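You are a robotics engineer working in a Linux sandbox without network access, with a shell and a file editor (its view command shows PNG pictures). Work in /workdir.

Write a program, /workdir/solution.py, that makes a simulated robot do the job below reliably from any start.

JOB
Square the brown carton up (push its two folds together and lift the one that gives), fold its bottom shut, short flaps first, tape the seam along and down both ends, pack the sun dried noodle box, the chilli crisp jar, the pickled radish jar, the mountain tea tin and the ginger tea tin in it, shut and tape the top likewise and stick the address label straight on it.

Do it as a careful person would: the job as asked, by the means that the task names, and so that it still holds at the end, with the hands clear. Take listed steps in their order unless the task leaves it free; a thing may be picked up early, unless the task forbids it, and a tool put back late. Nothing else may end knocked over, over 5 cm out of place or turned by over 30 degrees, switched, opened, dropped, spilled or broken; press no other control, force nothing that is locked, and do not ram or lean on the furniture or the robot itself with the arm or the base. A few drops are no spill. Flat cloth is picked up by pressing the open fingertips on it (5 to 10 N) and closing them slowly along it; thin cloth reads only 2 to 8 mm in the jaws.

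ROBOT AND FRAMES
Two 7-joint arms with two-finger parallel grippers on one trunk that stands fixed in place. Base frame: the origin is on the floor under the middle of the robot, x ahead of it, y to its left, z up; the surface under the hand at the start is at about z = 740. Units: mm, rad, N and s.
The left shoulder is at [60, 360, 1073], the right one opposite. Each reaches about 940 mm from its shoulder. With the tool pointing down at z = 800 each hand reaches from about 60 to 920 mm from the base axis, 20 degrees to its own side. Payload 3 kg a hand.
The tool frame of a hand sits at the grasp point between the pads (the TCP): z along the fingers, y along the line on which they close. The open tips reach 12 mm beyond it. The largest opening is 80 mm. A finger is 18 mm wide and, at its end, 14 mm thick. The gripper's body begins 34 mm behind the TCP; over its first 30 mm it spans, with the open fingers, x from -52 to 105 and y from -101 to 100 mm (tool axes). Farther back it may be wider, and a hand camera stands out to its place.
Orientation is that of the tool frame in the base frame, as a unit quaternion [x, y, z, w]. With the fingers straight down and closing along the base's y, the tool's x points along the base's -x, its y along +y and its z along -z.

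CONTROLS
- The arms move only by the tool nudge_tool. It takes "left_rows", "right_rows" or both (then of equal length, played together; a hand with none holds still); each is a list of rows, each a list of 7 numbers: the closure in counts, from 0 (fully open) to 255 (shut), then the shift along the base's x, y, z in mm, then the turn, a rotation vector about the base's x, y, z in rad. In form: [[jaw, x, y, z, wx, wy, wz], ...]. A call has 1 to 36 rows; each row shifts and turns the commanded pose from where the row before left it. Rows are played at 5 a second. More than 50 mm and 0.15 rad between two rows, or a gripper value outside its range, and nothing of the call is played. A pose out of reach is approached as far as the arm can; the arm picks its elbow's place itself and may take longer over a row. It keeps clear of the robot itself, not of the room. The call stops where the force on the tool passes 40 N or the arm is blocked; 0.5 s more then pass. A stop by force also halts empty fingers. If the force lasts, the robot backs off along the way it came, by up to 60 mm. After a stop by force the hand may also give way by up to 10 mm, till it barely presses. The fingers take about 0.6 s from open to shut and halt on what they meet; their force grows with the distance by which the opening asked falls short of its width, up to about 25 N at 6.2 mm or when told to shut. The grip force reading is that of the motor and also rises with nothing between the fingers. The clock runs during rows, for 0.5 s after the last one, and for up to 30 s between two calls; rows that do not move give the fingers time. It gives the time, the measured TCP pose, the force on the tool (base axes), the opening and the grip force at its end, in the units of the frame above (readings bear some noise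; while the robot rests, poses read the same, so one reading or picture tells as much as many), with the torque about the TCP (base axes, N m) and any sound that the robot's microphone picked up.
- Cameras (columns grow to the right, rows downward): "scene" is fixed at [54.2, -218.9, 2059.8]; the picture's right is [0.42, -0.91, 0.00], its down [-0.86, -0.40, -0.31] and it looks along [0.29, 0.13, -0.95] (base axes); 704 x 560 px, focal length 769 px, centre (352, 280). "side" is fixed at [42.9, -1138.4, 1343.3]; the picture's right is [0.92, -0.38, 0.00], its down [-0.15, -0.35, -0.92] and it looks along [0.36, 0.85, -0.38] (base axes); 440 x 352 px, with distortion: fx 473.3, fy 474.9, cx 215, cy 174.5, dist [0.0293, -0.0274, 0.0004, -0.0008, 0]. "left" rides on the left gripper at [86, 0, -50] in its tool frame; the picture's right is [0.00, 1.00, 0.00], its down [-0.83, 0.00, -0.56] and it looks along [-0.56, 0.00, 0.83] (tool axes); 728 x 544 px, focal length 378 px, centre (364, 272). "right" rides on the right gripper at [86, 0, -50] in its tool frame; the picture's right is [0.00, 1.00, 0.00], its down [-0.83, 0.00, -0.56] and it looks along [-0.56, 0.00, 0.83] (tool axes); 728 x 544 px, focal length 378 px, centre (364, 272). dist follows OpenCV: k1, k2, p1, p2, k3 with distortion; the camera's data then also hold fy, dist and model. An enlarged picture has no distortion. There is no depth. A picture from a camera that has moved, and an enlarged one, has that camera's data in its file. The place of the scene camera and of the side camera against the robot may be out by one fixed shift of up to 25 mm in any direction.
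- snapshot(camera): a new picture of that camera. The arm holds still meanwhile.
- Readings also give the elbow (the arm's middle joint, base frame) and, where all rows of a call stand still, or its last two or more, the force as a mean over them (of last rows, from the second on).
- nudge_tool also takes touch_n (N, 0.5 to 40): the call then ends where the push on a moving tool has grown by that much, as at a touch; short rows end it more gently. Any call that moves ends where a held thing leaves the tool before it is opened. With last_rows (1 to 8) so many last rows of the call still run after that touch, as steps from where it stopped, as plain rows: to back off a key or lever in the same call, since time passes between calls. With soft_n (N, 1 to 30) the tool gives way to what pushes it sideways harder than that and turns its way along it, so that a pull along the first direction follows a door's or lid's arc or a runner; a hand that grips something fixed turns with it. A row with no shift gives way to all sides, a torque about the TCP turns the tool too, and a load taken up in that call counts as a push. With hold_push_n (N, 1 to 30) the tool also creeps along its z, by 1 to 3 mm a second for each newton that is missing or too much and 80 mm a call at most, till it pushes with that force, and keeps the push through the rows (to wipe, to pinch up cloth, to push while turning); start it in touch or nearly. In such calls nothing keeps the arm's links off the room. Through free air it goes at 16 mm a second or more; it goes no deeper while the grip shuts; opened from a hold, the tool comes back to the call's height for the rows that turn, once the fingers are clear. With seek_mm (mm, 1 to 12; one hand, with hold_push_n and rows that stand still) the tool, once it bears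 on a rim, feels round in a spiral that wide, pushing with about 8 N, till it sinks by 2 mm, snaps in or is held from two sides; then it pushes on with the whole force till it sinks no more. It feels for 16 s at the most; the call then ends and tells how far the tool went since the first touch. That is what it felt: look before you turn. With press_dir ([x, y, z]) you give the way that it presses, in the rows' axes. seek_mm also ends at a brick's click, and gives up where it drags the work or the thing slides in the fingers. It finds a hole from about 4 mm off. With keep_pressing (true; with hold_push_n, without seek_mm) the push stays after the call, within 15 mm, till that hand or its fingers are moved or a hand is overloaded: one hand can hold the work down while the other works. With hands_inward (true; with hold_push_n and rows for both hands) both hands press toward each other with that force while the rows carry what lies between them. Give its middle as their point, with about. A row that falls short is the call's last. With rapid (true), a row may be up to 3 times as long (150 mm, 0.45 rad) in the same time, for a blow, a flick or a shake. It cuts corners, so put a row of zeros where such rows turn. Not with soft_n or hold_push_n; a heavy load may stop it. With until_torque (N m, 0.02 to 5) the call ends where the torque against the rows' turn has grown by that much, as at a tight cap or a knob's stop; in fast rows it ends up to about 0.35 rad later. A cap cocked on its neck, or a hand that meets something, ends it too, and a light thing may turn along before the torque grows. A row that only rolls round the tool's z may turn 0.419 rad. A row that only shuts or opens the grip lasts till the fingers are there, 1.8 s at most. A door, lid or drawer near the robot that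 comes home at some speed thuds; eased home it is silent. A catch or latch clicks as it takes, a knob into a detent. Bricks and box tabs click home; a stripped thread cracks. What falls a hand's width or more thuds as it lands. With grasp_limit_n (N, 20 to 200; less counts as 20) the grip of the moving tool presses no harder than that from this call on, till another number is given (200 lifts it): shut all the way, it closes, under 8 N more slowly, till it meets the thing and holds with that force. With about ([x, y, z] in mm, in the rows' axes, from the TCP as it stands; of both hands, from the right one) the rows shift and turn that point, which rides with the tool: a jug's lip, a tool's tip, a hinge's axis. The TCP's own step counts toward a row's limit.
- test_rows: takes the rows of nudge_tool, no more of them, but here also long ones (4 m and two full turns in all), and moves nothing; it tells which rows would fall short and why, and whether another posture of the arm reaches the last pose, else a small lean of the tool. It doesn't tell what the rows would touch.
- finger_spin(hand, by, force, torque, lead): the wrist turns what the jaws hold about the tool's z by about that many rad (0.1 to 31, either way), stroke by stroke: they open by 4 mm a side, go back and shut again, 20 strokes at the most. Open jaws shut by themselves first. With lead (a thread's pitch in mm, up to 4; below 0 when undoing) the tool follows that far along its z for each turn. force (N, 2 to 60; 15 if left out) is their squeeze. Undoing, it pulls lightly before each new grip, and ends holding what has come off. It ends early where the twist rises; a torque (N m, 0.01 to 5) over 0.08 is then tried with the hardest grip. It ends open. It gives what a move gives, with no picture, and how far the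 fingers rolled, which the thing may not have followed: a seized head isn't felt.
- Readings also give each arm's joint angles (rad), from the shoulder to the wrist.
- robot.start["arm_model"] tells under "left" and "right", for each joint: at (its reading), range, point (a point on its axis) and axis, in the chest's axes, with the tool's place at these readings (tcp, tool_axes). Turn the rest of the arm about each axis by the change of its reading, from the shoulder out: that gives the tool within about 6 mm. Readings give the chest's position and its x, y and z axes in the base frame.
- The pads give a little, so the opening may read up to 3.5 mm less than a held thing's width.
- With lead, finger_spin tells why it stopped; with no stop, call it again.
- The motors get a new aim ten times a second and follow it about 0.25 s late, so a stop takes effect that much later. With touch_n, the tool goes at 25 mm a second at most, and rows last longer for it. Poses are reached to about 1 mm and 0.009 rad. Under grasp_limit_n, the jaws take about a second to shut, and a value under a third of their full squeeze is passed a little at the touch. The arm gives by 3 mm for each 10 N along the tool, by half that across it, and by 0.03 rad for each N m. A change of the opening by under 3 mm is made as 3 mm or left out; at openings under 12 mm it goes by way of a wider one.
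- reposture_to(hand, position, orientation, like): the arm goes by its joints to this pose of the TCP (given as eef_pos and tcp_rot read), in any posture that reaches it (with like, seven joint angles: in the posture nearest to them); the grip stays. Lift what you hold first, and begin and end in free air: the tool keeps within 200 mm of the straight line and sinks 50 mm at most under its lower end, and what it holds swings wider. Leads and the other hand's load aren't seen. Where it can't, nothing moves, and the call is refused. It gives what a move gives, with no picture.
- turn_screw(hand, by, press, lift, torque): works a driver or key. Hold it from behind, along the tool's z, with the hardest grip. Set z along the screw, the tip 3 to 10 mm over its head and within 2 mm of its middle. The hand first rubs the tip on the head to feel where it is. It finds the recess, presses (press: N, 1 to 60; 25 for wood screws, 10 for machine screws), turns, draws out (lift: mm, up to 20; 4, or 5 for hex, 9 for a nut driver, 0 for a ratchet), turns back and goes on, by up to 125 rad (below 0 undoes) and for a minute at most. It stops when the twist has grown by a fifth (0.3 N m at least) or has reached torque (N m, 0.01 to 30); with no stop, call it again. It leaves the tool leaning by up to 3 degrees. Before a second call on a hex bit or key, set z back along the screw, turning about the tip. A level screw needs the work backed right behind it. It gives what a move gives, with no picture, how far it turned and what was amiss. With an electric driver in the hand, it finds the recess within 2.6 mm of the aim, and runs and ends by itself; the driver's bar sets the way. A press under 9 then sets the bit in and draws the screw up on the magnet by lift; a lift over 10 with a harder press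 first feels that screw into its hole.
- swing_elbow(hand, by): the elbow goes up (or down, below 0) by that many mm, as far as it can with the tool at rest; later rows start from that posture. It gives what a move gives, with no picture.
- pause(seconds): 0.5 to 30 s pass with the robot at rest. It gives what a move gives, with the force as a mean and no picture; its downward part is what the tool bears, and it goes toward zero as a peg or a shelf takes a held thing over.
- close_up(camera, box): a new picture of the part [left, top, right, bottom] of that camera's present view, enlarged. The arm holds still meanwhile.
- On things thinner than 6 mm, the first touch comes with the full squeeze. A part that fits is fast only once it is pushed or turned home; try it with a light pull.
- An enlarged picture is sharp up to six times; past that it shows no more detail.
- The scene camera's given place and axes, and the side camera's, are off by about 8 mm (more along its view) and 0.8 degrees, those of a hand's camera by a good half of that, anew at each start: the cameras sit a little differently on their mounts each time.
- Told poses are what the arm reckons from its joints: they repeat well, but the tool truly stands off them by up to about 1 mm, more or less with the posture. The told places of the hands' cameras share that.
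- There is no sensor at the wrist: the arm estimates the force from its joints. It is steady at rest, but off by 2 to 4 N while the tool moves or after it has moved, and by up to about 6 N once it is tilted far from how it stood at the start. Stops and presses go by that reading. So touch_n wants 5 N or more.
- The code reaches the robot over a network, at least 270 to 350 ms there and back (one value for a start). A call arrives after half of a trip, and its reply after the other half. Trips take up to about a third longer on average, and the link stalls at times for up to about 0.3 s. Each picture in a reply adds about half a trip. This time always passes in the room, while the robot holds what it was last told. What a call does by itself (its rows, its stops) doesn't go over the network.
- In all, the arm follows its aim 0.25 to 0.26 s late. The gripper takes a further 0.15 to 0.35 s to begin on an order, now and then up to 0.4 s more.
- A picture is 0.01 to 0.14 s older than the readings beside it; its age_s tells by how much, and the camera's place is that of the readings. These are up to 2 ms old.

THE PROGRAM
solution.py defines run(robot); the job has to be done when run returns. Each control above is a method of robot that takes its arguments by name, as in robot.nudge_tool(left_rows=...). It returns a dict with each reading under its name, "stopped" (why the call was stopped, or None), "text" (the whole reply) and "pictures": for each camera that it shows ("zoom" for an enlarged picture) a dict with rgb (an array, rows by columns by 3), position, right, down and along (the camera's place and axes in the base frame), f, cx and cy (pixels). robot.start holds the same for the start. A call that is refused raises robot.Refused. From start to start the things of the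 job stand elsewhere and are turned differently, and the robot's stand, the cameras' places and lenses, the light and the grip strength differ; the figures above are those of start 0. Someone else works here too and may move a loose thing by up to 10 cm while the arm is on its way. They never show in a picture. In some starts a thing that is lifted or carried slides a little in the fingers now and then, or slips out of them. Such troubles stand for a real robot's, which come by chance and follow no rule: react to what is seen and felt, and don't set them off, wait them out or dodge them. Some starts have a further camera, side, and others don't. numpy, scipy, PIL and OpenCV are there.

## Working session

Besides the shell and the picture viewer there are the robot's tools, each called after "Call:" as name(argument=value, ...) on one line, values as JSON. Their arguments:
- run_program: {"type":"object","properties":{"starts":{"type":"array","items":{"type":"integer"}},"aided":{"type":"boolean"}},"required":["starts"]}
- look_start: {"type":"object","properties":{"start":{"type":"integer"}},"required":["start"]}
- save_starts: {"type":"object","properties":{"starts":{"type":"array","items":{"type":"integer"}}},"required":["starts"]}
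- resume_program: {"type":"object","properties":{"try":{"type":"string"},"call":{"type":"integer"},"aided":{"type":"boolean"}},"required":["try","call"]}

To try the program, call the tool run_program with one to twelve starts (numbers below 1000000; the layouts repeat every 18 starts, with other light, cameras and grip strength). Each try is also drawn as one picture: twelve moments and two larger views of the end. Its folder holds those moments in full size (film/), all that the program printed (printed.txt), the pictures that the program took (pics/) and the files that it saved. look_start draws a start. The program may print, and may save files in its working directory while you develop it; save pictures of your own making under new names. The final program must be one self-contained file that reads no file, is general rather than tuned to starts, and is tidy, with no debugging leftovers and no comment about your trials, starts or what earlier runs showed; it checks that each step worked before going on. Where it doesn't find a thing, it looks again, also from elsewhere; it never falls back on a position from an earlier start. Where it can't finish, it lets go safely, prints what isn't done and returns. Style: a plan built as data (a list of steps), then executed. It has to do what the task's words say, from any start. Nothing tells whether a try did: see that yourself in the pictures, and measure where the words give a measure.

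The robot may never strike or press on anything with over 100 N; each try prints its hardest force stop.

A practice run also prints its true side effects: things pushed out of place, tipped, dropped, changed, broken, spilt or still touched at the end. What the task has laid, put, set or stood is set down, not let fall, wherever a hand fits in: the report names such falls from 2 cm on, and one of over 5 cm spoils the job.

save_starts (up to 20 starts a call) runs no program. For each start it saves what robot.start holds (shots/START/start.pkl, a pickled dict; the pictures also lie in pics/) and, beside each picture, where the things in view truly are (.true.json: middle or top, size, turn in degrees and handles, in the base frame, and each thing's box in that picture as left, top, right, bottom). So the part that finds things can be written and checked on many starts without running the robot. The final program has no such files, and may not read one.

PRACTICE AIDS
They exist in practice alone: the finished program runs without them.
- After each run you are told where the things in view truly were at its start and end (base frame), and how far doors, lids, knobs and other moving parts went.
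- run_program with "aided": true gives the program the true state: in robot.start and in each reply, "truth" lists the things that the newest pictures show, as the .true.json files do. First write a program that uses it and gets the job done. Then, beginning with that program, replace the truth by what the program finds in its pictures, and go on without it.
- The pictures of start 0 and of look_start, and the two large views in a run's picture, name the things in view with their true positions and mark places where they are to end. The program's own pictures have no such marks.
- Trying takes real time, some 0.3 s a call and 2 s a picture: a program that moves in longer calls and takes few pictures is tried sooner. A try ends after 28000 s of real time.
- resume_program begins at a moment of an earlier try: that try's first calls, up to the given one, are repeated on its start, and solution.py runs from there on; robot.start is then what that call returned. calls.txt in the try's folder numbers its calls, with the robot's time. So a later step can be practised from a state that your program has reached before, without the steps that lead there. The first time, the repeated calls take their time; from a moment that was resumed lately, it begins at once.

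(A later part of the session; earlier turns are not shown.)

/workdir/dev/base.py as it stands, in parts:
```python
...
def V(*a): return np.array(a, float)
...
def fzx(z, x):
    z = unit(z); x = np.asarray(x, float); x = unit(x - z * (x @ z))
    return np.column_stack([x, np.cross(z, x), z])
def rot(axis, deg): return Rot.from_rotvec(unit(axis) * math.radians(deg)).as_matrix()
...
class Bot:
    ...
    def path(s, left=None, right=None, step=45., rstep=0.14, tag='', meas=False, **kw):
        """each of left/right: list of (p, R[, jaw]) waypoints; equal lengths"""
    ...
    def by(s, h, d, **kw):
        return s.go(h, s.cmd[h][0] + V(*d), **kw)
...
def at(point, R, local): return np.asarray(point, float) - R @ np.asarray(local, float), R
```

View /workdir/pics/m.png

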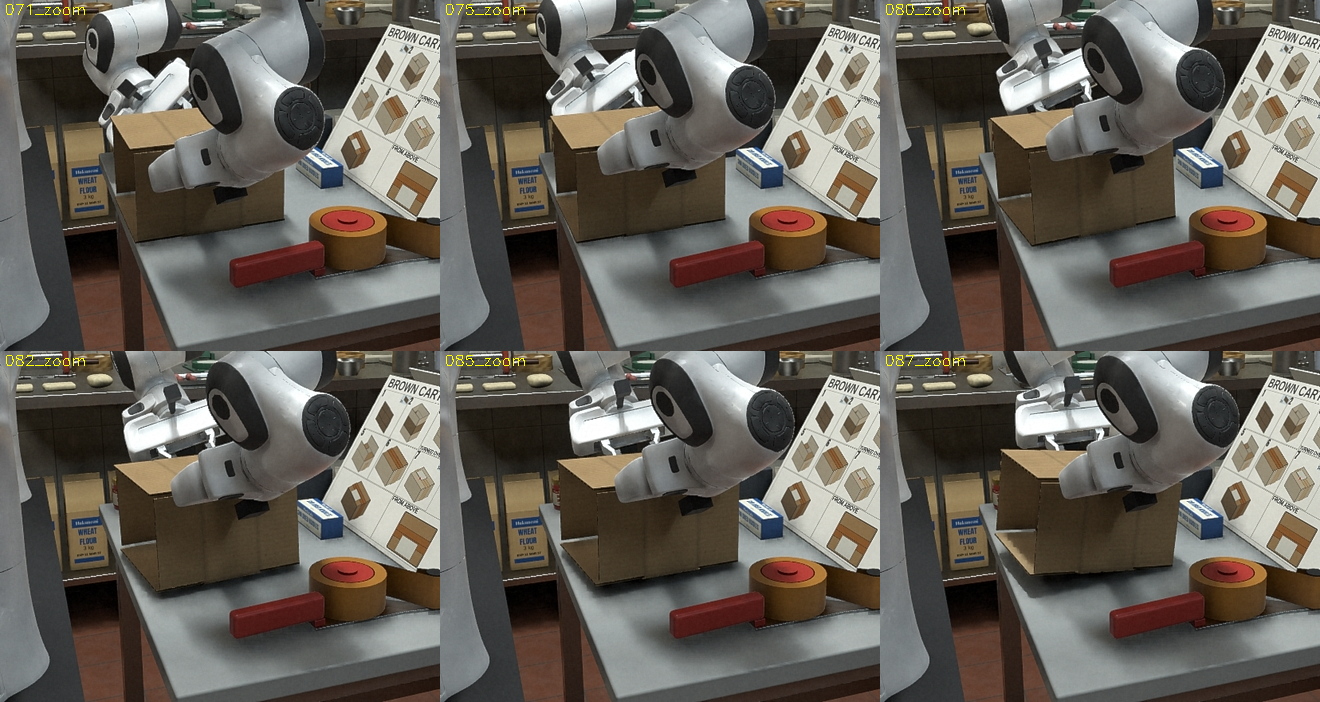

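```bash
cd /workdir; ls; cat dev/base.py; cat dev/tip.py; ls runs
```

```text
dev
pics
runs
shots
solution.py
start0
import numpy as np, math, time
from scipy.spatial.transform import Rotation as Rot
np.set_printoptions(precision=1, suppress=True, linewidth=200)

def V(*a): return np.array(a, float)
def unit(v): 
    v = np.asarray(v, float); return v / np.linalg.norm(v)
def frame(z, y):
    z = unit(z); y = np.asarray(y, float); y = unit(y - z * (y @ z))
    return np.column_stack([np.cross(y, z), y, z])
def fzx(z, x):
    z = unit(z); x = np.asarray(x, float); x = unit(x - z * (x @ z))
    return np.column_stack([x, np.cross(z, x), z])
def rot(axis, deg): return Rot.from_rotvec(unit(axis) * math.radians(deg)).as_matrix()
X, Y, Z = np.eye(3)
HANDS = ('left', 'right')
CAMP = V(86, 0, -50); CAMZ = V(-0.5624, 0, 0.8269)
def look_pose(target, direction, dist, y):
    Rc = frame(direction, y)
    Rt = frame(CAMZ, [0, 1, 0])
    R = Rc @ Rt.T
    c = np.asarray(target, float) - unit(direction) * dist
    return c - R @ CAMP, R
def proj(pic, P):
    d = np.asarray(P, float) - pic['position']
    z = d @ np.asarray(pic['along'])
    return np.stack([pic['cx'] + pic['f'] * (d @ np.asarray(pic['right'])) / z, pic['cy'] + pic['f'] * (d @ np.asarray(pic['down'])) / z], -1)

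class Bot:
    def __init__(s, robot):
        s.r = robot; s.last = robot.start
        if 'left_eef_pos' not in s.last: s.last = robot.pause(seconds=0.5)
        s.jaw = {h: (0 if s.last[h + '_grip_width'] > 78 else 255) for h in HANDS}
        s.cmd = {h: s.pose(h) for h in HANDS}
        s.n = 0
    def pose(s, h):
        return np.array(s.last[h + '_eef_pos'], float), Rot.from_quat(s.last[h + '_tcp_rot']).as_matrix()
    def show(s, tag=''):
        r = s.last
        print(tag, 't', r['t'], '|', ' | '.join('%s %s F%s w%s' % (h[0], np.array(r[h + '_eef_pos']), np.array(r[h + '_force']), r[h + '_grip_width']) for h in s.moved), r['stopped'] or '')
        known = ('t:', 'left_', 'right_', 'chest', 'left joints', 'right joints')
        for l in r['text'].split('\n'):
            if l and not l.startswith(known + ('stops so far', 'hardest press')) and l != r['stopped']: print('    >>', l)
    def path(s, left=None, right=None, step=45., rstep=0.14, tag='', meas=False, **kw):
        """each of left/right: list of (p, R[, jaw]) waypoints; equal lengths"""
        way = {h: w for h, w in (('left', left), ('right', right)) if w is not None}
        rows = {h: [] for h in way}
        cur = {h: (s.pose(h) if meas else s.cmd[h]) for h in way}
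        for i in range(len(next(iter(way.values())))):
            n = 1; dl = {}
            for h in way:
                w = way[h][i]
                p = cur[h][0] if w[0] is None else np.asarray(w[0], float); R = cur[h][1] if w[1] is None else w[1]
                if len(w) > 2 and w[2] is not None: s.jaw[h] = w[2]
                d = p - cur[h][0]; o = Rot.from_matrix(R @ cur[h][1].T).as_rotvec()
                n = max(n, math.ceil(max(np.linalg.norm(d) / step, np.linalg.norm(o) / rstep)))
                dl[h] = (d, o); cur[h] = (p, R)
            for h in way:
                rows[h] += [[int(s.jaw[h])] + [float(x) for x in np.r_[dl[h][0], dl[h][1]] / n]] * n
        N = len(next(iter(rows.values()))); s.moved = list(way)
        for i in range(0, N, 36):
            s.last = s.r.nudge_tool(**{h + '_rows': rows[h][i:i + 36] for h in way}, **kw)
            if s.last['stopped']: break
        for h in way:
            s.cmd[h] = s.pose(h) if (s.last['stopped'] or 'out of reach' in s.last['text'] or 'hold_push_n' in kw or 'soft_n' in kw) else cur[h]
        s.show(tag)
        for h in way:
            e = s.pose(h)[0] - cur[h][0]; a = Rot.from_matrix(s.pose(h)[1] @ cur[h][1].T).magnitude()
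            if np.linalg.norm(e) > 3 or a > 0.03: print('    off', h, e, round(a, 3))
        return s.last
    def go(s, h, p=None, R=None, jaw=None, **kw):
        return s.path(**{h: [(p, R, jaw)]}, **kw)
    def repost(s, h, p, R, like=None):
        kw = {} if like is None else {'like': [float(x) for x in like]}
        s.last = s.r.reposture_to(hand=h, position=[float(x) for x in p], orientation=[float(x) for x in Rot.from_matrix(R).as_quat()], **kw)
        s.cmd[h] = s.pose(h); s.moved = [h]; s.show('repost'); s.joints()
    def joints(s):
        print('    q', *[(h[0], s.last[h + '_joint angles']) for h in HANDS])
    def by(s, h, d, **kw):
        return s.go(h, s.cmd[h][0] + V(*d), **kw)
    def snap(s, cam='side', names=('carton',), box=None):
        r = s.r.close_up(camera=cam, box=box) if box else s.r.snapshot(camera=cam)
        s.T = {t['name']: t for t in r.get('truth', [])}
        out = []
        for n, t in sorted(s.T.items()):
            if any(k in n for k in names) and 'leaflet' not in n:
                n = n.replace('brown carton', 'C').replace(' flap', '')
                out.append('%s %s' % (n, t['now']) if 'now' in t else '%s %s y%s t%s' % (n, t.get('centre', t.get('top')), t.get('yaw'), t.get('tilt')))
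        print('   SNAP', '; '.join(out))
        return next(iter(r['pictures'].values()))

def cs(a): return math.cos(math.radians(a)), math.sin(math.radians(a))
def at(point, R, local): return np.asarray(point, float) - R @ np.asarray(local, float), R
def tip(b, cen, half, cen2, grip, r0=-45, e=30, jaw=80, pre=4.5, outline=None, snap=None, rp=0, fine=0):
    """cen: carton centre; half: half width across the hands; grip: (x, z) of the contact from the centre; outline: corners (x, z) from the centre"""
    def pose(phi, c, gap, up=0):
        Q = rot(Y, phi); out = {}
        ce, se = cs(e)
        R = Q @ rot(Y, r0) @ fzx(V(0, -ce, -se), Z)
        out['left'] = at(c + Q @ V(grip[0], half + gap, grip[1]) + up * Z, R, [8, 0, 12]) + (jaw,)
        R = rot(Y, rp * (phi - 45)) @ rot(Z, 12) @ fzx(V(0, ce, -se), Z)
        k = min((V(8, 12, 12), V(8, -12, 12)), key=lambda v: -(R @ v)[1])
        out['right'] = at(c + Q @ V(grip[0], -half - gap, grip[1]) + up * Z, R, k) + (255,)
        return out
    def run(lst, **kw):
        b.path(left=[p['left'] for p in lst], right=[p['right'] for p in lst], **kw)
    P = pose(0, cen, 60, 130)
    b.repost('left', *P['left'][:2], [0.46, 0.07, 0.09, 2.7, 2.3, 1., -0.68]); b.repost('right', *P['right'][:2], [0.8, 0, -0.6, 2.8, 1.8, 1.1, 0])
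    run([pose(0, cen, 40, 90), pose(0, cen, 25), pose(0, cen, 8)]); b.joints()
    run([pose(0, cen, -pre)], step=3)
    lst = []
    for phi in np.linspace(0, 90, 16):
        c = cen + (cen2 - cen) * phi / 90
        c[2] = 740 + 10 - min((rot(Y, phi) @ V(x, 0, z))[2] for x, z in outline)
        lst.append(pose(phi, c, -pre))
    if fine:
        for l in lst[:fine]:
            run([l], step=6); snap()
        return
    run(lst[:8], step=20)
    if snap: snap()
    run(lst[8:], step=20)
    if snap: snap()
    run([pose(90, cen2 + 1 * Z, -pre)], step=3)
    run([pose(90, cen2, 10)], step=3); b.joints()
    run([pose(90, cen2, 40, 10), pose(90, cen2, 80, 110)])
002_start0
003_start0
004_start11
005_start11
006_start11
007_start11
008_start11
009_start11
010_start11
011_start11
012_start11
013_start11
014_start11
015_start11
016_start11
017_start11
018_start11
019_start11
020_start11
021_start11
022_start11
023_start11
024_start11
025_start11
026_start11
027_start11
```

```bash
cd /workdir; cat solution.py | tail -80; cat runs/022_start11/calls.txt | cut -c1-200; ls runs/022_start11 runs/022_start11/*
```

```text
                if len(w) > 2 and w[2] is not None: s.jaw[h] = w[2]
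                d = p - cur[h][0]; o = Rot.from_matrix(R @ cur[h][1].T).as_rotvec()
                n = max(n, math.ceil(max(np.linalg.norm(d) / step, np.linalg.norm(o) / rstep)))
                dl[h] = (d, o); cur[h] = (p, R)
            for h in way:
                rows[h] += [[int(s.jaw[h])] + [float(x) for x in np.r_[dl[h][0], dl[h][1]] / n]] * n
        N = len(next(iter(rows.values()))); s.moved = list(way)
        for i in range(0, N, 36):
            s.last = s.r.nudge_tool(**{h + '_rows': rows[h][i:i + 36] for h in way}, **kw)
            if s.last['stopped']: break
        for h in way:
            s.cmd[h] = s.pose(h) if (s.last['stopped'] or 'out of reach' in s.last['text'] or 'hold_push_n' in kw or 'soft_n' in kw) else cur[h]
        s.show(tag)
        for h in way:
            e = s.pose(h)[0] - cur[h][0]; a = Rot.from_matrix(s.pose(h)[1] @ cur[h][1].T).magnitude()
            if np.linalg.norm(e) > 3 or a > 0.03: print('    off', h, e, round(a, 3))
        return s.last
    def go(s, h, p=None, R=None, jaw=None, **kw):
        return s.path(**{h: [(p, R, jaw)]}, **kw)
    def repost(s, h, p, R, like=None):
        kw = {} if like is None else {'like': [float(x) for x in like]}
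        s.last = s.r.reposture_to(hand=h, position=[float(x) for x in p], orientation=[float(x) for x in Rot.from_matrix(R).as_quat()], **kw)
        s.cmd[h] = s.pose(h); s.moved = [h]; s.show('repost'); s.joints()
    def joints(s):
        print('    q', *[(h[0], s.last[h + '_joint angles']) for h in HANDS])
    def by(s, h, d, **kw):
        return s.go(h, s.cmd[h][0] + V(*d), **kw)
    def snap(s, cam='side', names=('carton',), box=None):
        r = s.r.close_up(camera=cam, box=box) if box else s.r.snapshot(camera=cam)
        s.T = {t['name']: t for t in r.get('truth', [])}
        out = []
        for n, t in sorted(s.T.items()):
            if any(k in n for k in names) and 'leaflet' not in n:
                n = n.replace('brown carton', 'C').replace(' flap', '')
                out.append('%s %s' % (n, t['now']) if 'now' in t else '%s %s y%s t%s' % (n, t.get('centre', t.get('top')), t.get('yaw'), t.get('tilt')))
        print('   SNAP', '; '.join(out))
        return next(iter(r['pictures'].values()))

def cs(a): return math.cos(math.radians(a)), math.sin(math.radians(a))
def at(point, R, local): return np.asarray(point, float) - R @ np.asarray(local, float), R
def tip(b, cen, half, cen2, grip, r0=-45, e=30, jaw=80, pre=4.5, outline=None, snap=None, rp=0, fine=0):
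    """cen: carton centre; half: half width across the hands; grip: (x, z) of the contact from the centre; outline: corners (x, z) from the centre"""
    def pose(phi, c, gap, up=0):
        Q = rot(Y, phi); out = {}
        ce, se = cs(e)
        R = Q @ rot(Y, r0) @ fzx(V(0, -ce, -se), Z)
        out['left'] = at(c + Q @ V(grip[0], half + gap, grip[1]) + up * Z, R, [8, 0, 12]) + (jaw,)
        R = rot(Y, rp * (phi - 45)) @ rot(Z, 12) @ fzx(V(0, ce, -se), Z)
        k = min((V(8, 12, 12), V(8, -12, 12)), key=lambda v: -(R @ v)[1])
        out['right'] = at(c + Q @ V(grip[0], -half - gap, grip[1]) + up * Z, R, k) + (255,)
        return out
    def run(lst, **kw):
        b.path(left=[p['left'] for p in lst], right=[p['right'] for p in lst], **kw)
    P = pose(0, cen, 60, 130)
    b.repost('left', *P['left'][:2], [0.46, 0.07, 0.09, 2.7, 2.3, 1., -0.68]); b.repost('right', *P['right'][:2], [0.8, 0, -0.6, 2.8, 1.8, 1.1, 0])
    run([pose(0, cen, 40, 90), pose(0, cen, 25), pose(0, cen, 8)]); b.joints()
    run([pose(0, cen, -pre)], step=3)
    lst = []
    for phi in np.linspace(0, 90, 16):
        c = cen + (cen2 - cen) * phi / 90
        c[2] = 740 + 10 - min((rot(Y, phi) @ V(x, 0, z))[2] for x, z in outline)
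        lst.append(pose(phi, c, -pre))
    if fine:
        for l in lst[:fine]:
            run([l], step=6); snap()
        return
    run(lst[:8], step=20)
    if snap: snap()
    run(lst[8:], step=20)
    if snap: snap()
    run([pose(90, cen2 + 1 * Z, -pre)], step=3)
    run([pose(90, cen2, 10)], step=3); b.joints()
    run([pose(90, cen2, 40, 10), pose(90, cen2, 80, 110)])
def run(robot):
    b = Bot(robot)
    def snap():
        b.snap('side', ('left wall',), box=[40, 100, 330, 340])
        print('      ', [(t['centre'], t.get('axis'), t.get('yaw'), t.get('tilt')) for n, t in b.T.items() if n in ('brown carton', 'brown carton back wall', 'brown carton back top flap')], b.last['left_ft_torque'], b.last['right_ft_torque'])
    b.by('right', [0, -60, 80])
    tip(b, V(378, -114, 814), 104, V(440, -114, 856), (-5, 20), outline=[(x, z) for x in (-116, 116) for z in (-74, 74)], snap=snap, fine=9)
1 3.1 s nudge_tool
2 6.3 s nudge_tool
3 8.3 s nudge_tool
4 10.6 s nudge_tool
5 12.0 s nudge_tool
6 13.4 s nudge_tool
7 15.5 s nudge_tool
8 17.9 s nudge_tool
9 19.9 s nudge_tool
10 21.3 s nudge_tool
11 22.8 s nudge_tool
12 24.8 s nudge_tool
13 26.8 s nudge_tool
14 29.0 s nudge_tool
15 30.5 s nudge_tool
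16 31.9 s nudge_tool
17 35.8 s nudge_tool
18 37.8 s nudge_tool
19 40.1 s nudge_tool
20 45.6 s nudge_tool
21 45.9 s close_up
22 49.4 s nudge_tool
23 49.7 s close_up
24 53.8 s nudge_tool
25 58.5 s nudge_tool
26 59.7 s nudge_tool
27 60.1 s close_up
28 65.5 s nudge_tool
29 68.2 s nudge_tool
30 68.5 s close_up
31 70.1 s nudge_tool
32 70.5 s close_up
33 73.1 s nudge_tool
34 77.2 s nudge_tool
35 77.5 s close_up
36 80.7 s nudge_tool
37 81.2 s close_up
38 82.8 s nudge_tool
39 83.1 s close_up
40 88.2 s nudge_tool
41 88.5 s close_up
42 92.7 s nudge_tool
43 93.1 s close_up
44 94.5 s nudge_tool
45 94.9 s close_up
runs/022_start11/calls.txt
runs/022_start11/film.png
runs/022_start11/printed.txt
runs/022_start11/solution.py

runs/022_start11:
calls.txt
film
film.png
pics
printed.txt
solution.py

runs/022_start11/film:
00_50s.png
01_58s.png
02_58s.png
03_66s.png
04_73s.png
05_73s.png
06_81s.png
07_81s.png
08_88s.png
09_94s.png
10_94s.png
11_95s.png

runs/022_start11/pics:
043_zoom.json
043_zoom.png
045_zoom.json
045_zoom.png
049_zoom.json
049_zoom.png
052_zoom.json
052_zoom.png
054_zoom.json
054_zoom.png
057_zoom.json
057_zoom.png
059_zoom.json
059_zoom.png
062_zoom.json
062_zoom.png
```

View /workdir/runs/022_start11/film.png

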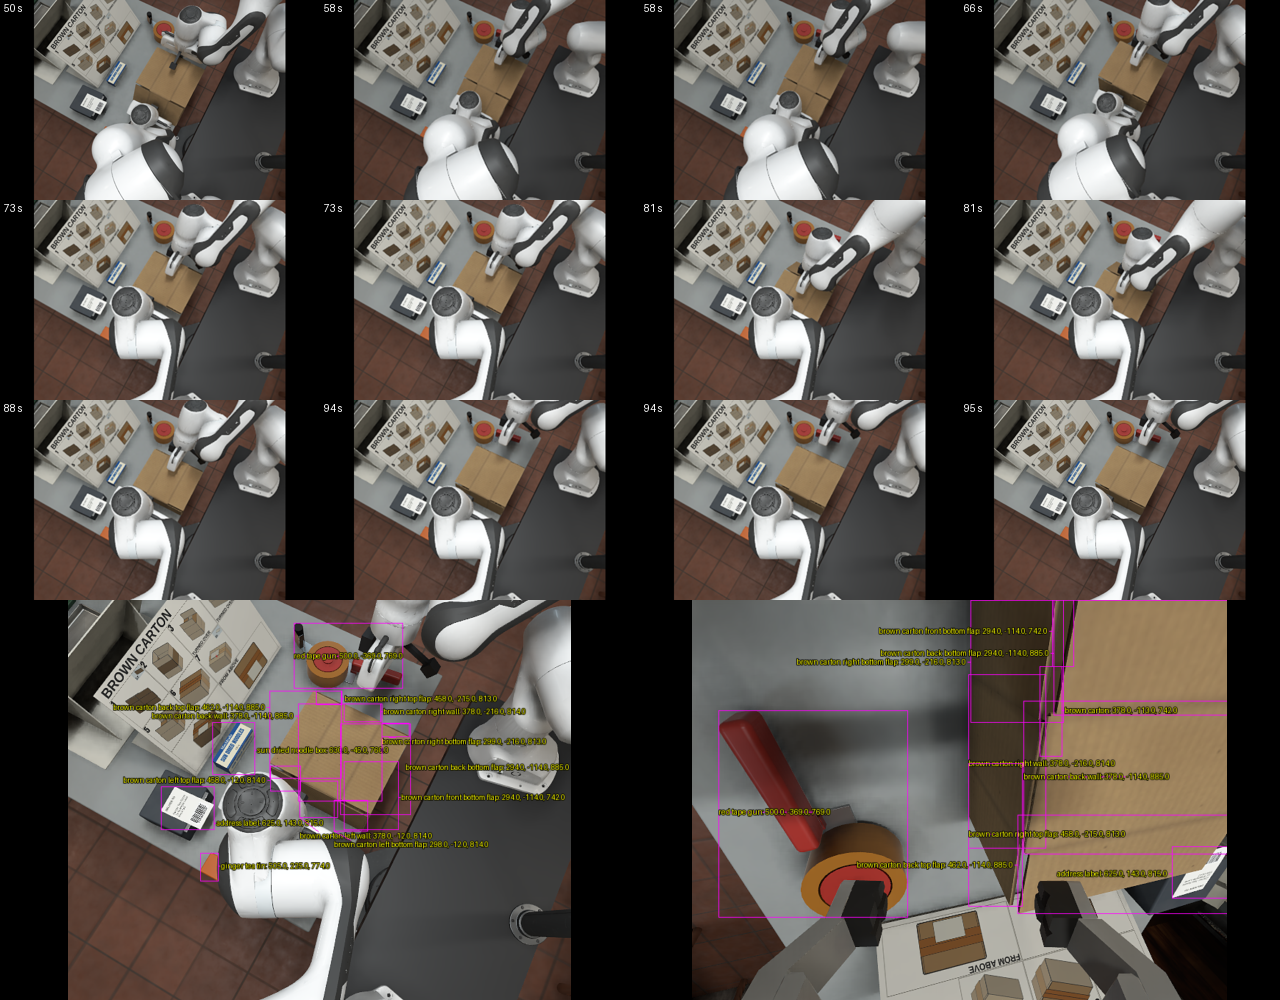

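View /workdir/start0/pics/000_scene.png

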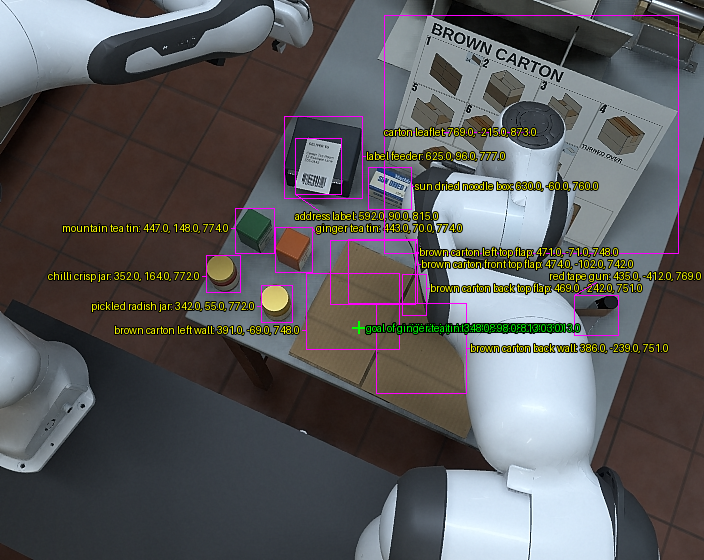

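```bash
cd /workdir; cat runs/022_start11/printed.txt | cut -c1-260 | tail -40; cat runs/021_start11/solution.py | sed -n '88,200p'; sed -n '88,200p' runs/022_start11/solution.py
```

```text
 t 68.2 | l [376.9  27.1 754.1] F[ 0.8 15.2 -2.4] w0.0 | r [ 377.4 -174.5  882.2] F[  1.2 -14.1  -1.6] w62.3 
    off left [-1.1 -0.2 -4.3] 0.004
   SNAP C left wall 116.1
 t 70.1 | l [376.4  38.  754.2] F[ 1.3  0.6 -2.3] w0.0 
    off left [-1.6 -4.3 -4.2] 0.033
   SNAP C inside [334.0, -142.0, 816.0] y-90.0 tNone; C left wall 113.0
 t 73.1 | l [ 375.7   97.4 1005.3] F[ 1.6  0.1 -1.4] w0.0 
    off left [-2.3 -4.9 -3.1] 0.035
125 t 77.2 | r [ 377.2 -120.2  862.2] F[0.7 0.5 0. ] w59.7 
   SNAP C inside [335.0, -117.0, 813.0] y-90.0 tNone; C left wall 127.4
150 t 80.7 | r [378.7 -95.8 850.1] F[-0.9  0.4  2.6] w59.7 stopped in row 11 (right hand): the force on the tool passed its limit at 49 N (the readings are from after the stop); the commanded pose is now the measured one
    >> stops so far: 1, the hardest at 49 N
    off right [  0.7 -15.1  31.3] 0.019
   SNAP C inside [337.0, -102.0, 813.0] y-90.0 tNone; C left wall 135.0
120 t 82.8 | r [381.5 -94.3 850.2] F[1.6 1.1 2.4] w59.7 stopped in row 3 (right hand): the force on the tool passed its limit at 60 N (the readings are from after the stop); the commanded pose is now the measured one
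    >> stops so far: 2, the hardest at 60 N
    off right [  3.5  39.1 -20.9] 0.034
   SNAP C inside [340.0, -98.0, 813.0] y-90.0 tNone; C left wall 135.0
95 t 88.2 | r [ 378.  -190.   890.6] F[-1.   0.5  1.4] w59.7 
    >> stops so far: 2, the hardest at 60 N
   SNAP C left wall 97.3
75 t 92.7 | r [ 377.9 -238.5  895.7] F[1.  1.8 0. ] w59.3 
    >> stops so far: 2, the hardest at 60 N
   SNAP C left wall 89.6
 t 94.5 | r [ 377.9 -279.1  955.2] F[0.  1.  1.9] w59.3 
    >> stops so far: 2, the hardest at 60 N
   SNAP C left wall 89.6
def run(robot):
    b = Bot(robot)
    RL = fzx(-Z, Y); x = 378
    snap = lambda: b.snap('side', ('left wall', 'inside'), box=[60, 130, 320, 340])
    w = 60; t = 15
    RH = rot(X, t) @ fzx(-Z, -X)
    def hook(a, ya, side=0, down=0):
        c, s = cs(a)
        C = V(x, ya - 200 - 140 * c, 744 + 140 * s)
        return at(C + V(0, -4 * s + side, 4 - down), RH, [0, -w / 2, 12 - w * math.tan(math.radians(t))])
    def stop(a, ya, pre):
        c, s = cs(a); tilt = np.interp(a, [15, 55], [0, 12])
        R = rot(X, -tilt) @ RL
        n = V(0, s, c); hinge = V(x, ya, 744)
        L = at([x, ya, 742], R, [-8, 0, 12])[0]
        L[2] += max(0, 742 - (L + R @ V(8, 0, 12))[2])
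        need = max([4 * s] + [(4 - (L + R @ V(*o) - hinge) @ n) / s for o in ((-52, 0, -42), (-52, 0, -80)) if a > 40])
        return L + Y * (need - pre), R
    YA = lambda a: 48 - 100 * (cs(24)[0] - cs(min(a, 90))[0])
    H = hook(24, 48, -10, -10)
    b.path(right=[(b.cmd['right'][0] + V(0, -10, 0), None), (b.cmd['right'][0] + V(0, -10, 80), None), (H[0] + 60 * Z, H[1], 64), H])
    def run1(lst, tag='', down=1, side=2):
        b.path(left=[stop(a, YA(a), side) for a in lst], right=[hook(a, YA(a), side, down) for a in lst], tag=tag, step=10)
    run1([24]); snap()
    run1(np.arange(27, 91, 3.)); snap()
    for i in range(3):
        b.last = robot.pause(seconds=10); b.show('pause')
    ya = YA(90)
    def back(a0, a1): 
        lst = np.linspace(a0, a1, 20)
        b.path(left=[stop(a, ya, 2) for a in lst], right=[hook(a, ya, 0, np.interp(a, sorted([a0, a1]), [-25, 0] if a1 < a0 else [0, -25])) for a in lst], step=10)
    back(90, 30); snap()
def run(robot):
    b = Bot(robot); b.jaw['right'] = 64
    RL = fzx(-Z, Y); x = 378
    snap = lambda: b.snap('side', ('left wall', 'inside'), box=[60, 130, 320, 340])
    w = 60; t = 15
    RH = rot(X, t) @ fzx(-Z, -X)
    def hook(a, ya, side=0, down=0):
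        c, s = cs(a)
        C = V(x, ya - 200 - 140 * c, 744 + 140 * s)
        return at(C + V(0, -4 * s + side, 4 - down), RH, [0, -w / 2, 12 - w * math.tan(math.radians(t))])
    def stop(a, ya, pre):
        c, s = cs(a); tilt = np.interp(a, [15, 55], [0, 12])
        R = rot(X, -tilt) @ RL
        n = V(0, s, c); hinge = V(x, ya, 744)
        L = at([x, ya, 745], R, [-8, 0, 12])[0]
        L[2] += max(0, 745 - (L + R @ V(8, 0, 12))[2])
        need = max([4 * s] + [(4 - (L + R @ V(*o) - hinge) @ n) / s for o in ((-52, 0, -42), (-52, 0, -80)) if a > 40])
        return L + Y * (need - pre), R
    ya = -30
    lst = np.arange(88, 103, 2.)
    b.path(left=[stop(a, ya, 3) for a in lst], right=[hook(a, ya, 2, np.interp(a, [88, 102], [1, 6])) for a in lst], step=10); snap()
    b.by('left', [0, 15, 0], step=5); snap()
    b.by('left', [0, 60, 250])
    def arc(a0, a1, d0, d1):
        b.path(right=[hook(a, ya, 0, d) for a, d in zip(np.linspace(a0, a1, 16), np.linspace(d0, d1, 16))], step=10, tag=str(a1)); snap()
    arc(102, 125, 6, 4)
    arc(125, 150, 4, 3)
    arc(150, 120, 3, 2)
    arc(120, 95, 2, 0)
    arc(95, 75, 0, -10)
    b.by('right', [0, -40, 60]); snap()
```

```bash
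cd /workdir; cut -c1-330 runs/027_start11/printed.txt | tail -42; cat runs/027_start11/calls.txt | tail -24; cat dev/k2.py; cat dev/kin.py
```

```text
 t 107.0 | l [373.2  11.9 833.6] F[ 0.1  0.  -2.1] w54.7 | r [ 363.4 -242.6  833.3] F[-0.1  1.7  0.6] w0.0 
    q ('l', [0.757, 0.288, -0.065, 2.684, 2.611, 1.075, -0.744]) ('r', [-0.03, 0.202, -0.035, 2.709, 1.182, 1.129, 0.243])
 t 108.8 | l [373.2   3.9 832.8] F[ 0.5  9.1 -2.7] w54.7 | r [ 365.  -233.9  833.4] F[ 1.6 -6.6  1.4] w0.0 
    off left [-0.5  4.  -0.5] 0.008
    off right [ 0.7 -3.8  0.3] 0.004
 t 110.1 | l [373.2   3.7 843.2] F[ 1.6  7.8 -1.7] w54.7 | r [ 364.  -233.6  843. ] F[ 0.8 -6.4  0.1] w0.0 
    off left [-0.5  3.8 -0.1] 0.006
    off right [-0.3 -3.5 -0.1] 0.005
   SNAP C left wall 89.5
       [([378.0, -114.0, 742.0], None, -89.0, 0), ([378.0, -115.0, 885.0], [-1.0, -0.01, 0.0], None, None), ([461.0, -114.0, 885.0], [-0.01, 1.0, 0.0], None, None)] [-0.23, 0.25, -0.31] [-0.04, 0.18, -0.1]
 t 112.2 | l [380.    4.1 855.2] F[-0.8  9.3 -3.4] w54.7 | r [ 370.5 -233.4  855.1] F[ 1.4 -6.  -0.6] w0.0 
    off left [ 0.2  4.2 -0.2] 0.005
    off right [-0.  -3.3 -0.1] 0.005
   SNAP C left wall 89.4
       [([378.0, -113.0, 742.0], None, -89.0, 0), ([378.0, -115.0, 885.0], [-1.0, -0.01, 0.0], None, None), ([461.0, -114.0, 885.0], [-0.01, 1.0, 0.0], None, None)] [-0.37, 0.07, -0.24] [0.08, 0.26, 0.01]
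 t 114.2 | l [385.9   3.5 866.7] F[-0.8  7.1 -0.5] w54.7 | r [ 377.4 -233.9  866.2] F[ 2.5 -5.7  0.2] w0.0 
    off left [-0.1  3.6  0.4] 0.006
    off right [ 0.6 -3.8  0. ] 0.005
   SNAP C left wall 89.4
       [([379.0, -114.0, 742.0], None, -89.0, 0), ([379.0, -115.0, 885.0], [-1.0, -0.02, 0.0], None, None), ([463.0, -113.0, 885.0], [-0.02, 1.0, 0.0], None, None)] [-0.36, 0.18, -0.22] [0.0, 0.28, 0.08]
 t 116.0 | l [392.    3.5 875.3] F[-2.3  7.6 -1.9] w54.7 | r [ 383.1 -232.7  876.2] F[ 0.4 -4.   0.5] w0.0 
    off left [-0.2  3.6 -0.7] 0.005
   SNAP C left wall 91.7
       [([384.0, -117.0, 742.0], None, -86.0, 0), ([384.0, -113.0, 885.0], [-1.0, -0.07, 0.0], None, None), ([468.0, -107.0, 885.0], [-0.07, 1.0, 0.0], None, None)] [-0.32, 0.05, -0.24] [-0.11, -0.01, -0.24]
 t 117.8 | l [398.2   2.7 883.6] F[-2.   7.1 -3.4] w54.7 | r [ 388.9 -233.   884. ] F[ 3.  -4.   0.3] w0.0 
   SNAP C left wall 94.6
       [([387.0, -127.0, 743.0], None, -83.0, 1), ([386.0, -114.0, 886.0], [-0.99, -0.12, 0.0], None, None), ([469.0, -104.0, 886.0], [-0.12, 0.99, -0.01], None, None)] [-0.37, 0.06, -0.18] [-0.06, 0.17, -0.05]
 t 119.6 | l [403.7   2.8 890.3] F[-1.2  6.  -4.7] w54.7 | r [ 396.1 -233.1  891. ] F[ 3.2 -4.   0.8] w0.0 
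    off left [-0.9  2.9 -0.7] 0.01
    off right [ 0.5 -3.   0. ] 0.004
   SNAP C left wall 94.6
       [([394.0, -127.0, 750.0], None, -83.0, 1), ([392.0, -114.0, 893.0], [-0.99, -0.12, 0.0], None, None), ([476.0, -103.0, 892.0], [-0.12, 0.99, -0.01], None, None)] [-0.37, 0.16, -0.27] [-0.37, 0.13, -0.11]
 t 121.4 | l [410.4   2.9 895.9] F[-1.6  7.1 -2.9] w54.7 | r [ 401.3 -232.6  895.6] F[ 0.6 -4.7  1.1] w0.0 
    off left [-0.3  3.  -0.4] 0.004
   SNAP C left wall 91.4
       [([394.0, -120.0, 753.0], None, -83.0, 2), ([398.0, -114.0, 897.0], [-0.99, -0.12, 0.03], None, None), ([481.0, -103.0, 894.0], [-0.12, 0.99, -0.02], None, None)] [-0.28, 0.14, -0.13] [-0.26, -0.06, -0.29]
 t 123.2 | l [416.    2.8 899.8] F[ 0.9  6.1 -2.7] w54.7 | r [ 407.2 -232.3  900.2] F[ 1.1 -4.5  0.5] w0.0 
   SNAP C left wall 91.0
       [([385.0, -119.0, 759.0], None, -83.0, 8), ([404.0, -113.0, 902.0], [-0.98, -0.12, 0.13], None, None), ([486.0, -103.0, 891.0], [-0.13, 0.99, 0.0], None, None)] [-0.39, 0.11, -0.34] [-0.15, -0.06, -0.1]
 t 124.9 | l [421.9  -0.3 902.2] F[ 0.1 -0.2 -1.6] w54.7 | r [ 412.8 -230.3  901.8] F[-0.8  3.1  0.9] w0.0 
   SNAP C left wall 89.4
       [([386.0, -118.0, 742.0], None, -84.0, 0), ([386.0, -120.0, 885.0], [-0.99, -0.11, 0.0], None, None), ([470.0, -110.0, 885.0], [-0.11, 0.99, 0.0], None, None)] [-0.35, 0.04, -0.09] [-0.15, -0.06, -0.22]
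44 94.5 s nudge_tool
45 96.5 s nudge_tool
46 102.6 s reposture_to
47 105.1 s reposture_to
48 107.0 s nudge_tool
49 108.8 s nudge_tool
50 110.1 s nudge_tool
51 110.4 s close_up
52 112.2 s nudge_tool
53 112.6 s close_up
54 114.2 s nudge_tool
55 114.6 s close_up
56 116.0 s nudge_tool
57 116.3 s close_up
58 117.8 s nudge_tool
59 118.1 s close_up
60 119.6 s nudge_tool
61 119.9 s close_up
62 121.4 s nudge_tool
63 121.7 s close_up
64 123.2 s nudge_tool
65 123.5 s close_up
66 124.9 s nudge_tool
67 125.3 s close_up
import sys; sys.path.insert(0,'/workdir/dev')
from base import *
from kin import *
np.set_printoptions(precision=2)
A = arms(11)
HOME = {'left': V(0.17,0.16,0.08,1.87,0,1.11,0.26), 'right': V(0.19,-0.136,0.087,2.363,0.016,0.913,0.267)}
def interp(poses, step=30, rstep=0.1):
    out=[poses[0]]
    for (p0,R0),(p1,R1) in zip(poses,poses[1:]):
        o=Rot.from_matrix(R1@R0.T).as_rotvec(); n=max(1,math.ceil(max(np.linalg.norm(p1-p0)/step,np.linalg.norm(o)/rstep)))
        out+=[(p0+(p1-p0)*k/n,Rot.from_rotvec(o*k/n).as_matrix()@R0) for k in range(1,n+1)]
    return out
def follow(h, poses, q=None, verbose=False):
    a=A[h]; q=HOME[h] if q is None else q
    cur=a.fk(q)[:2]; worst=9; err=0; Q=[]
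    for p,R in poses:
        for pp,RR in interp([cur,(p,R)])[1:]:
            q,e1,e2=a.ik(pp,RR,q,it=15)
            m=np.minimum(q-a.lim[:,0],a.lim[:,1]-q); worst=min(worst,m.min()); err=max(err,e1+100*e2)
        cur=(p,R); Q.append(q)
        if verbose: print(h,p.round(),q,'elbow',a.fk(q)[2][3].round(),'err %.1f'%(e1+100*e2))
    return Q,worst,err
def sols(h,p,R,n=60,seed=0):
    a=A[h]; g=np.random.default_rng(seed); out=[]
    for i in range(n):
        q,e1,e2=a.ik(p,R,g.uniform(a.lim[:,0]*.8,a.lim[:,1]*.8),it=60)
        if e1<1 and e2<.01: out.append((np.minimum(q-a.lim[:,0],a.lim[:,1]-q).min(),q,a.fk(q)[2][3]))
    return sorted(out,key=lambda t:-t[0])
import numpy as np, pickle
from scipy.spatial.transform import Rotation as Rot
def rodr(a, t):
    K = np.array([[0, -a[2], a[1]], [a[2], 0, -a[0]], [-a[1], a[0], 0]])
    return np.eye(3) + np.sin(t) * K + (1 - np.cos(t)) * K @ K
class Arm:
    def __init__(s, m, chest):
        s.at = np.array(m['at']); s.lim = np.array(m['range'])
        s.pt = np.array(m['point']) + chest; s.ax = np.array(m['axis']); s.ax /= np.linalg.norm(s.ax, axis=1)[:, None]
        s.p = np.array(m['tcp']) + chest; s.R = Rot.from_matrix(np.array(m['tool_axes']).T).as_matrix()
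    def fk(s, q):
        R = np.eye(3); t = np.zeros(3); P = []; A = []
        for i in range(7):
            P.append(R @ s.pt[i] + t); A.append(R @ s.ax[i])
            r = rodr(s.ax[i], q[i] - s.at[i]); t = t + R @ (s.pt[i] - r @ s.pt[i]); R = R @ r
        return R @ s.p + t, R @ s.R, np.array(P), np.array(A)
    def ik(s, p, R, q, it=60, q0=None):
        q = np.array(q, float)
        for k in range(it):
            pp, RR, P, A = s.fk(q)
            e = np.r_[(p - pp) / 300, Rot.from_matrix(R @ RR.T).as_rotvec()]
            if np.linalg.norm(e) < 1e-4 and q0 is None: break
            J = np.vstack([np.cross(A, pp - P).T / 300, A.T])
            mid = s.lim.mean(1); half = (s.lim[:, 1] - s.lim[:, 0]) / 2
            w = np.clip(1.02 - ((q - mid) / half) ** 6, 0.02, 1)
            Jp = (w[:, None] * J.T) @ np.linalg.inv(J @ (w[:, None] * J.T) + 1e-4 * np.eye(6))
            d = Jp @ e
            if q0 is not None: d += (np.eye(7) - Jp @ J) @ (0.2 * (q0 - q))
            q = np.clip(q + d * min(1, 0.3 / (np.abs(d).max() + 1e-9)), s.lim[:, 0], s.lim[:, 1])
        pp, RR, P, A = s.fk(q)
        return q, np.linalg.norm(p - pp), Rot.from_matrix(R @ RR.T).magnitude()
def arms(start=0):
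    st = pickle.load(open(f'/workdir/shots/{start}/start.pkl', 'rb'))
    return {h: Arm(st['arm_model'][h], np.array(st['chest position'])) for h in ('left', 'right')}
```

```bash
cd /workdir; cat dev/base.py > solution.py; cat >> solution.py <<'EOF'
def run(robot):
    b = Bot(robot)
    def snap():
        b.snap('side', ('left wall',), box=[40, 100, 330, 340])
        print('      ', [(t['centre'], t.get('yaw'), t.get('tilt')) for n, t in b.T.items() if n in ('brown carton', 'brown carton back wall')])
    c = V(378, -114, 888)
    def test(tag, RL, RR, kl, kr, dz, jaw, pres=(3, 6)):
        def P(gap, up=0):
            return (at(c + V(0, 104 + gap, dz + up), RL, kl) + (jaw,), at(c + V(0, -104 - gap, dz + up), RR, kr) + (jaw,))
        def run(l, **kw): b.path(left=[p[0] for p in l], right=[p[1] for p in l], **kw)
        run([P(20, 80), P(20), P(4)])
        for pre in pres:
            run([P(-pre)], step=3, tag=tag)
            run([P(-pre, 12)], step=6); snap()
            run([P(-pre)], step=6)
            run([P(4)], step=6)
        run([P(20), P(20, 80)])
    b.by('right', [0, 0, 30])
    RL = fzx(-Z, Y); RR = fzx(-Z, -Y)
    test('xside open', RL, RR, [-9, 0, 0], [-9, 0, 0], -22, 60)
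    test('xside closed', RL, RR, [-9, 0, 0], [-9, 0, 0], -22, 255)
    test('xside tilt5 open', rot(X, -5) @ RL, rot(X, 5) @ RR, [-8, 0, 12], [-8, 0, 12], -30, 60)
    test('xside tilt20 open', rot(X, -20) @ RL, rot(X, 20) @ RR, [-8, 0, 12], [-8, 0, 12], -30, 60)
EOF
```

```text
(no output)
```

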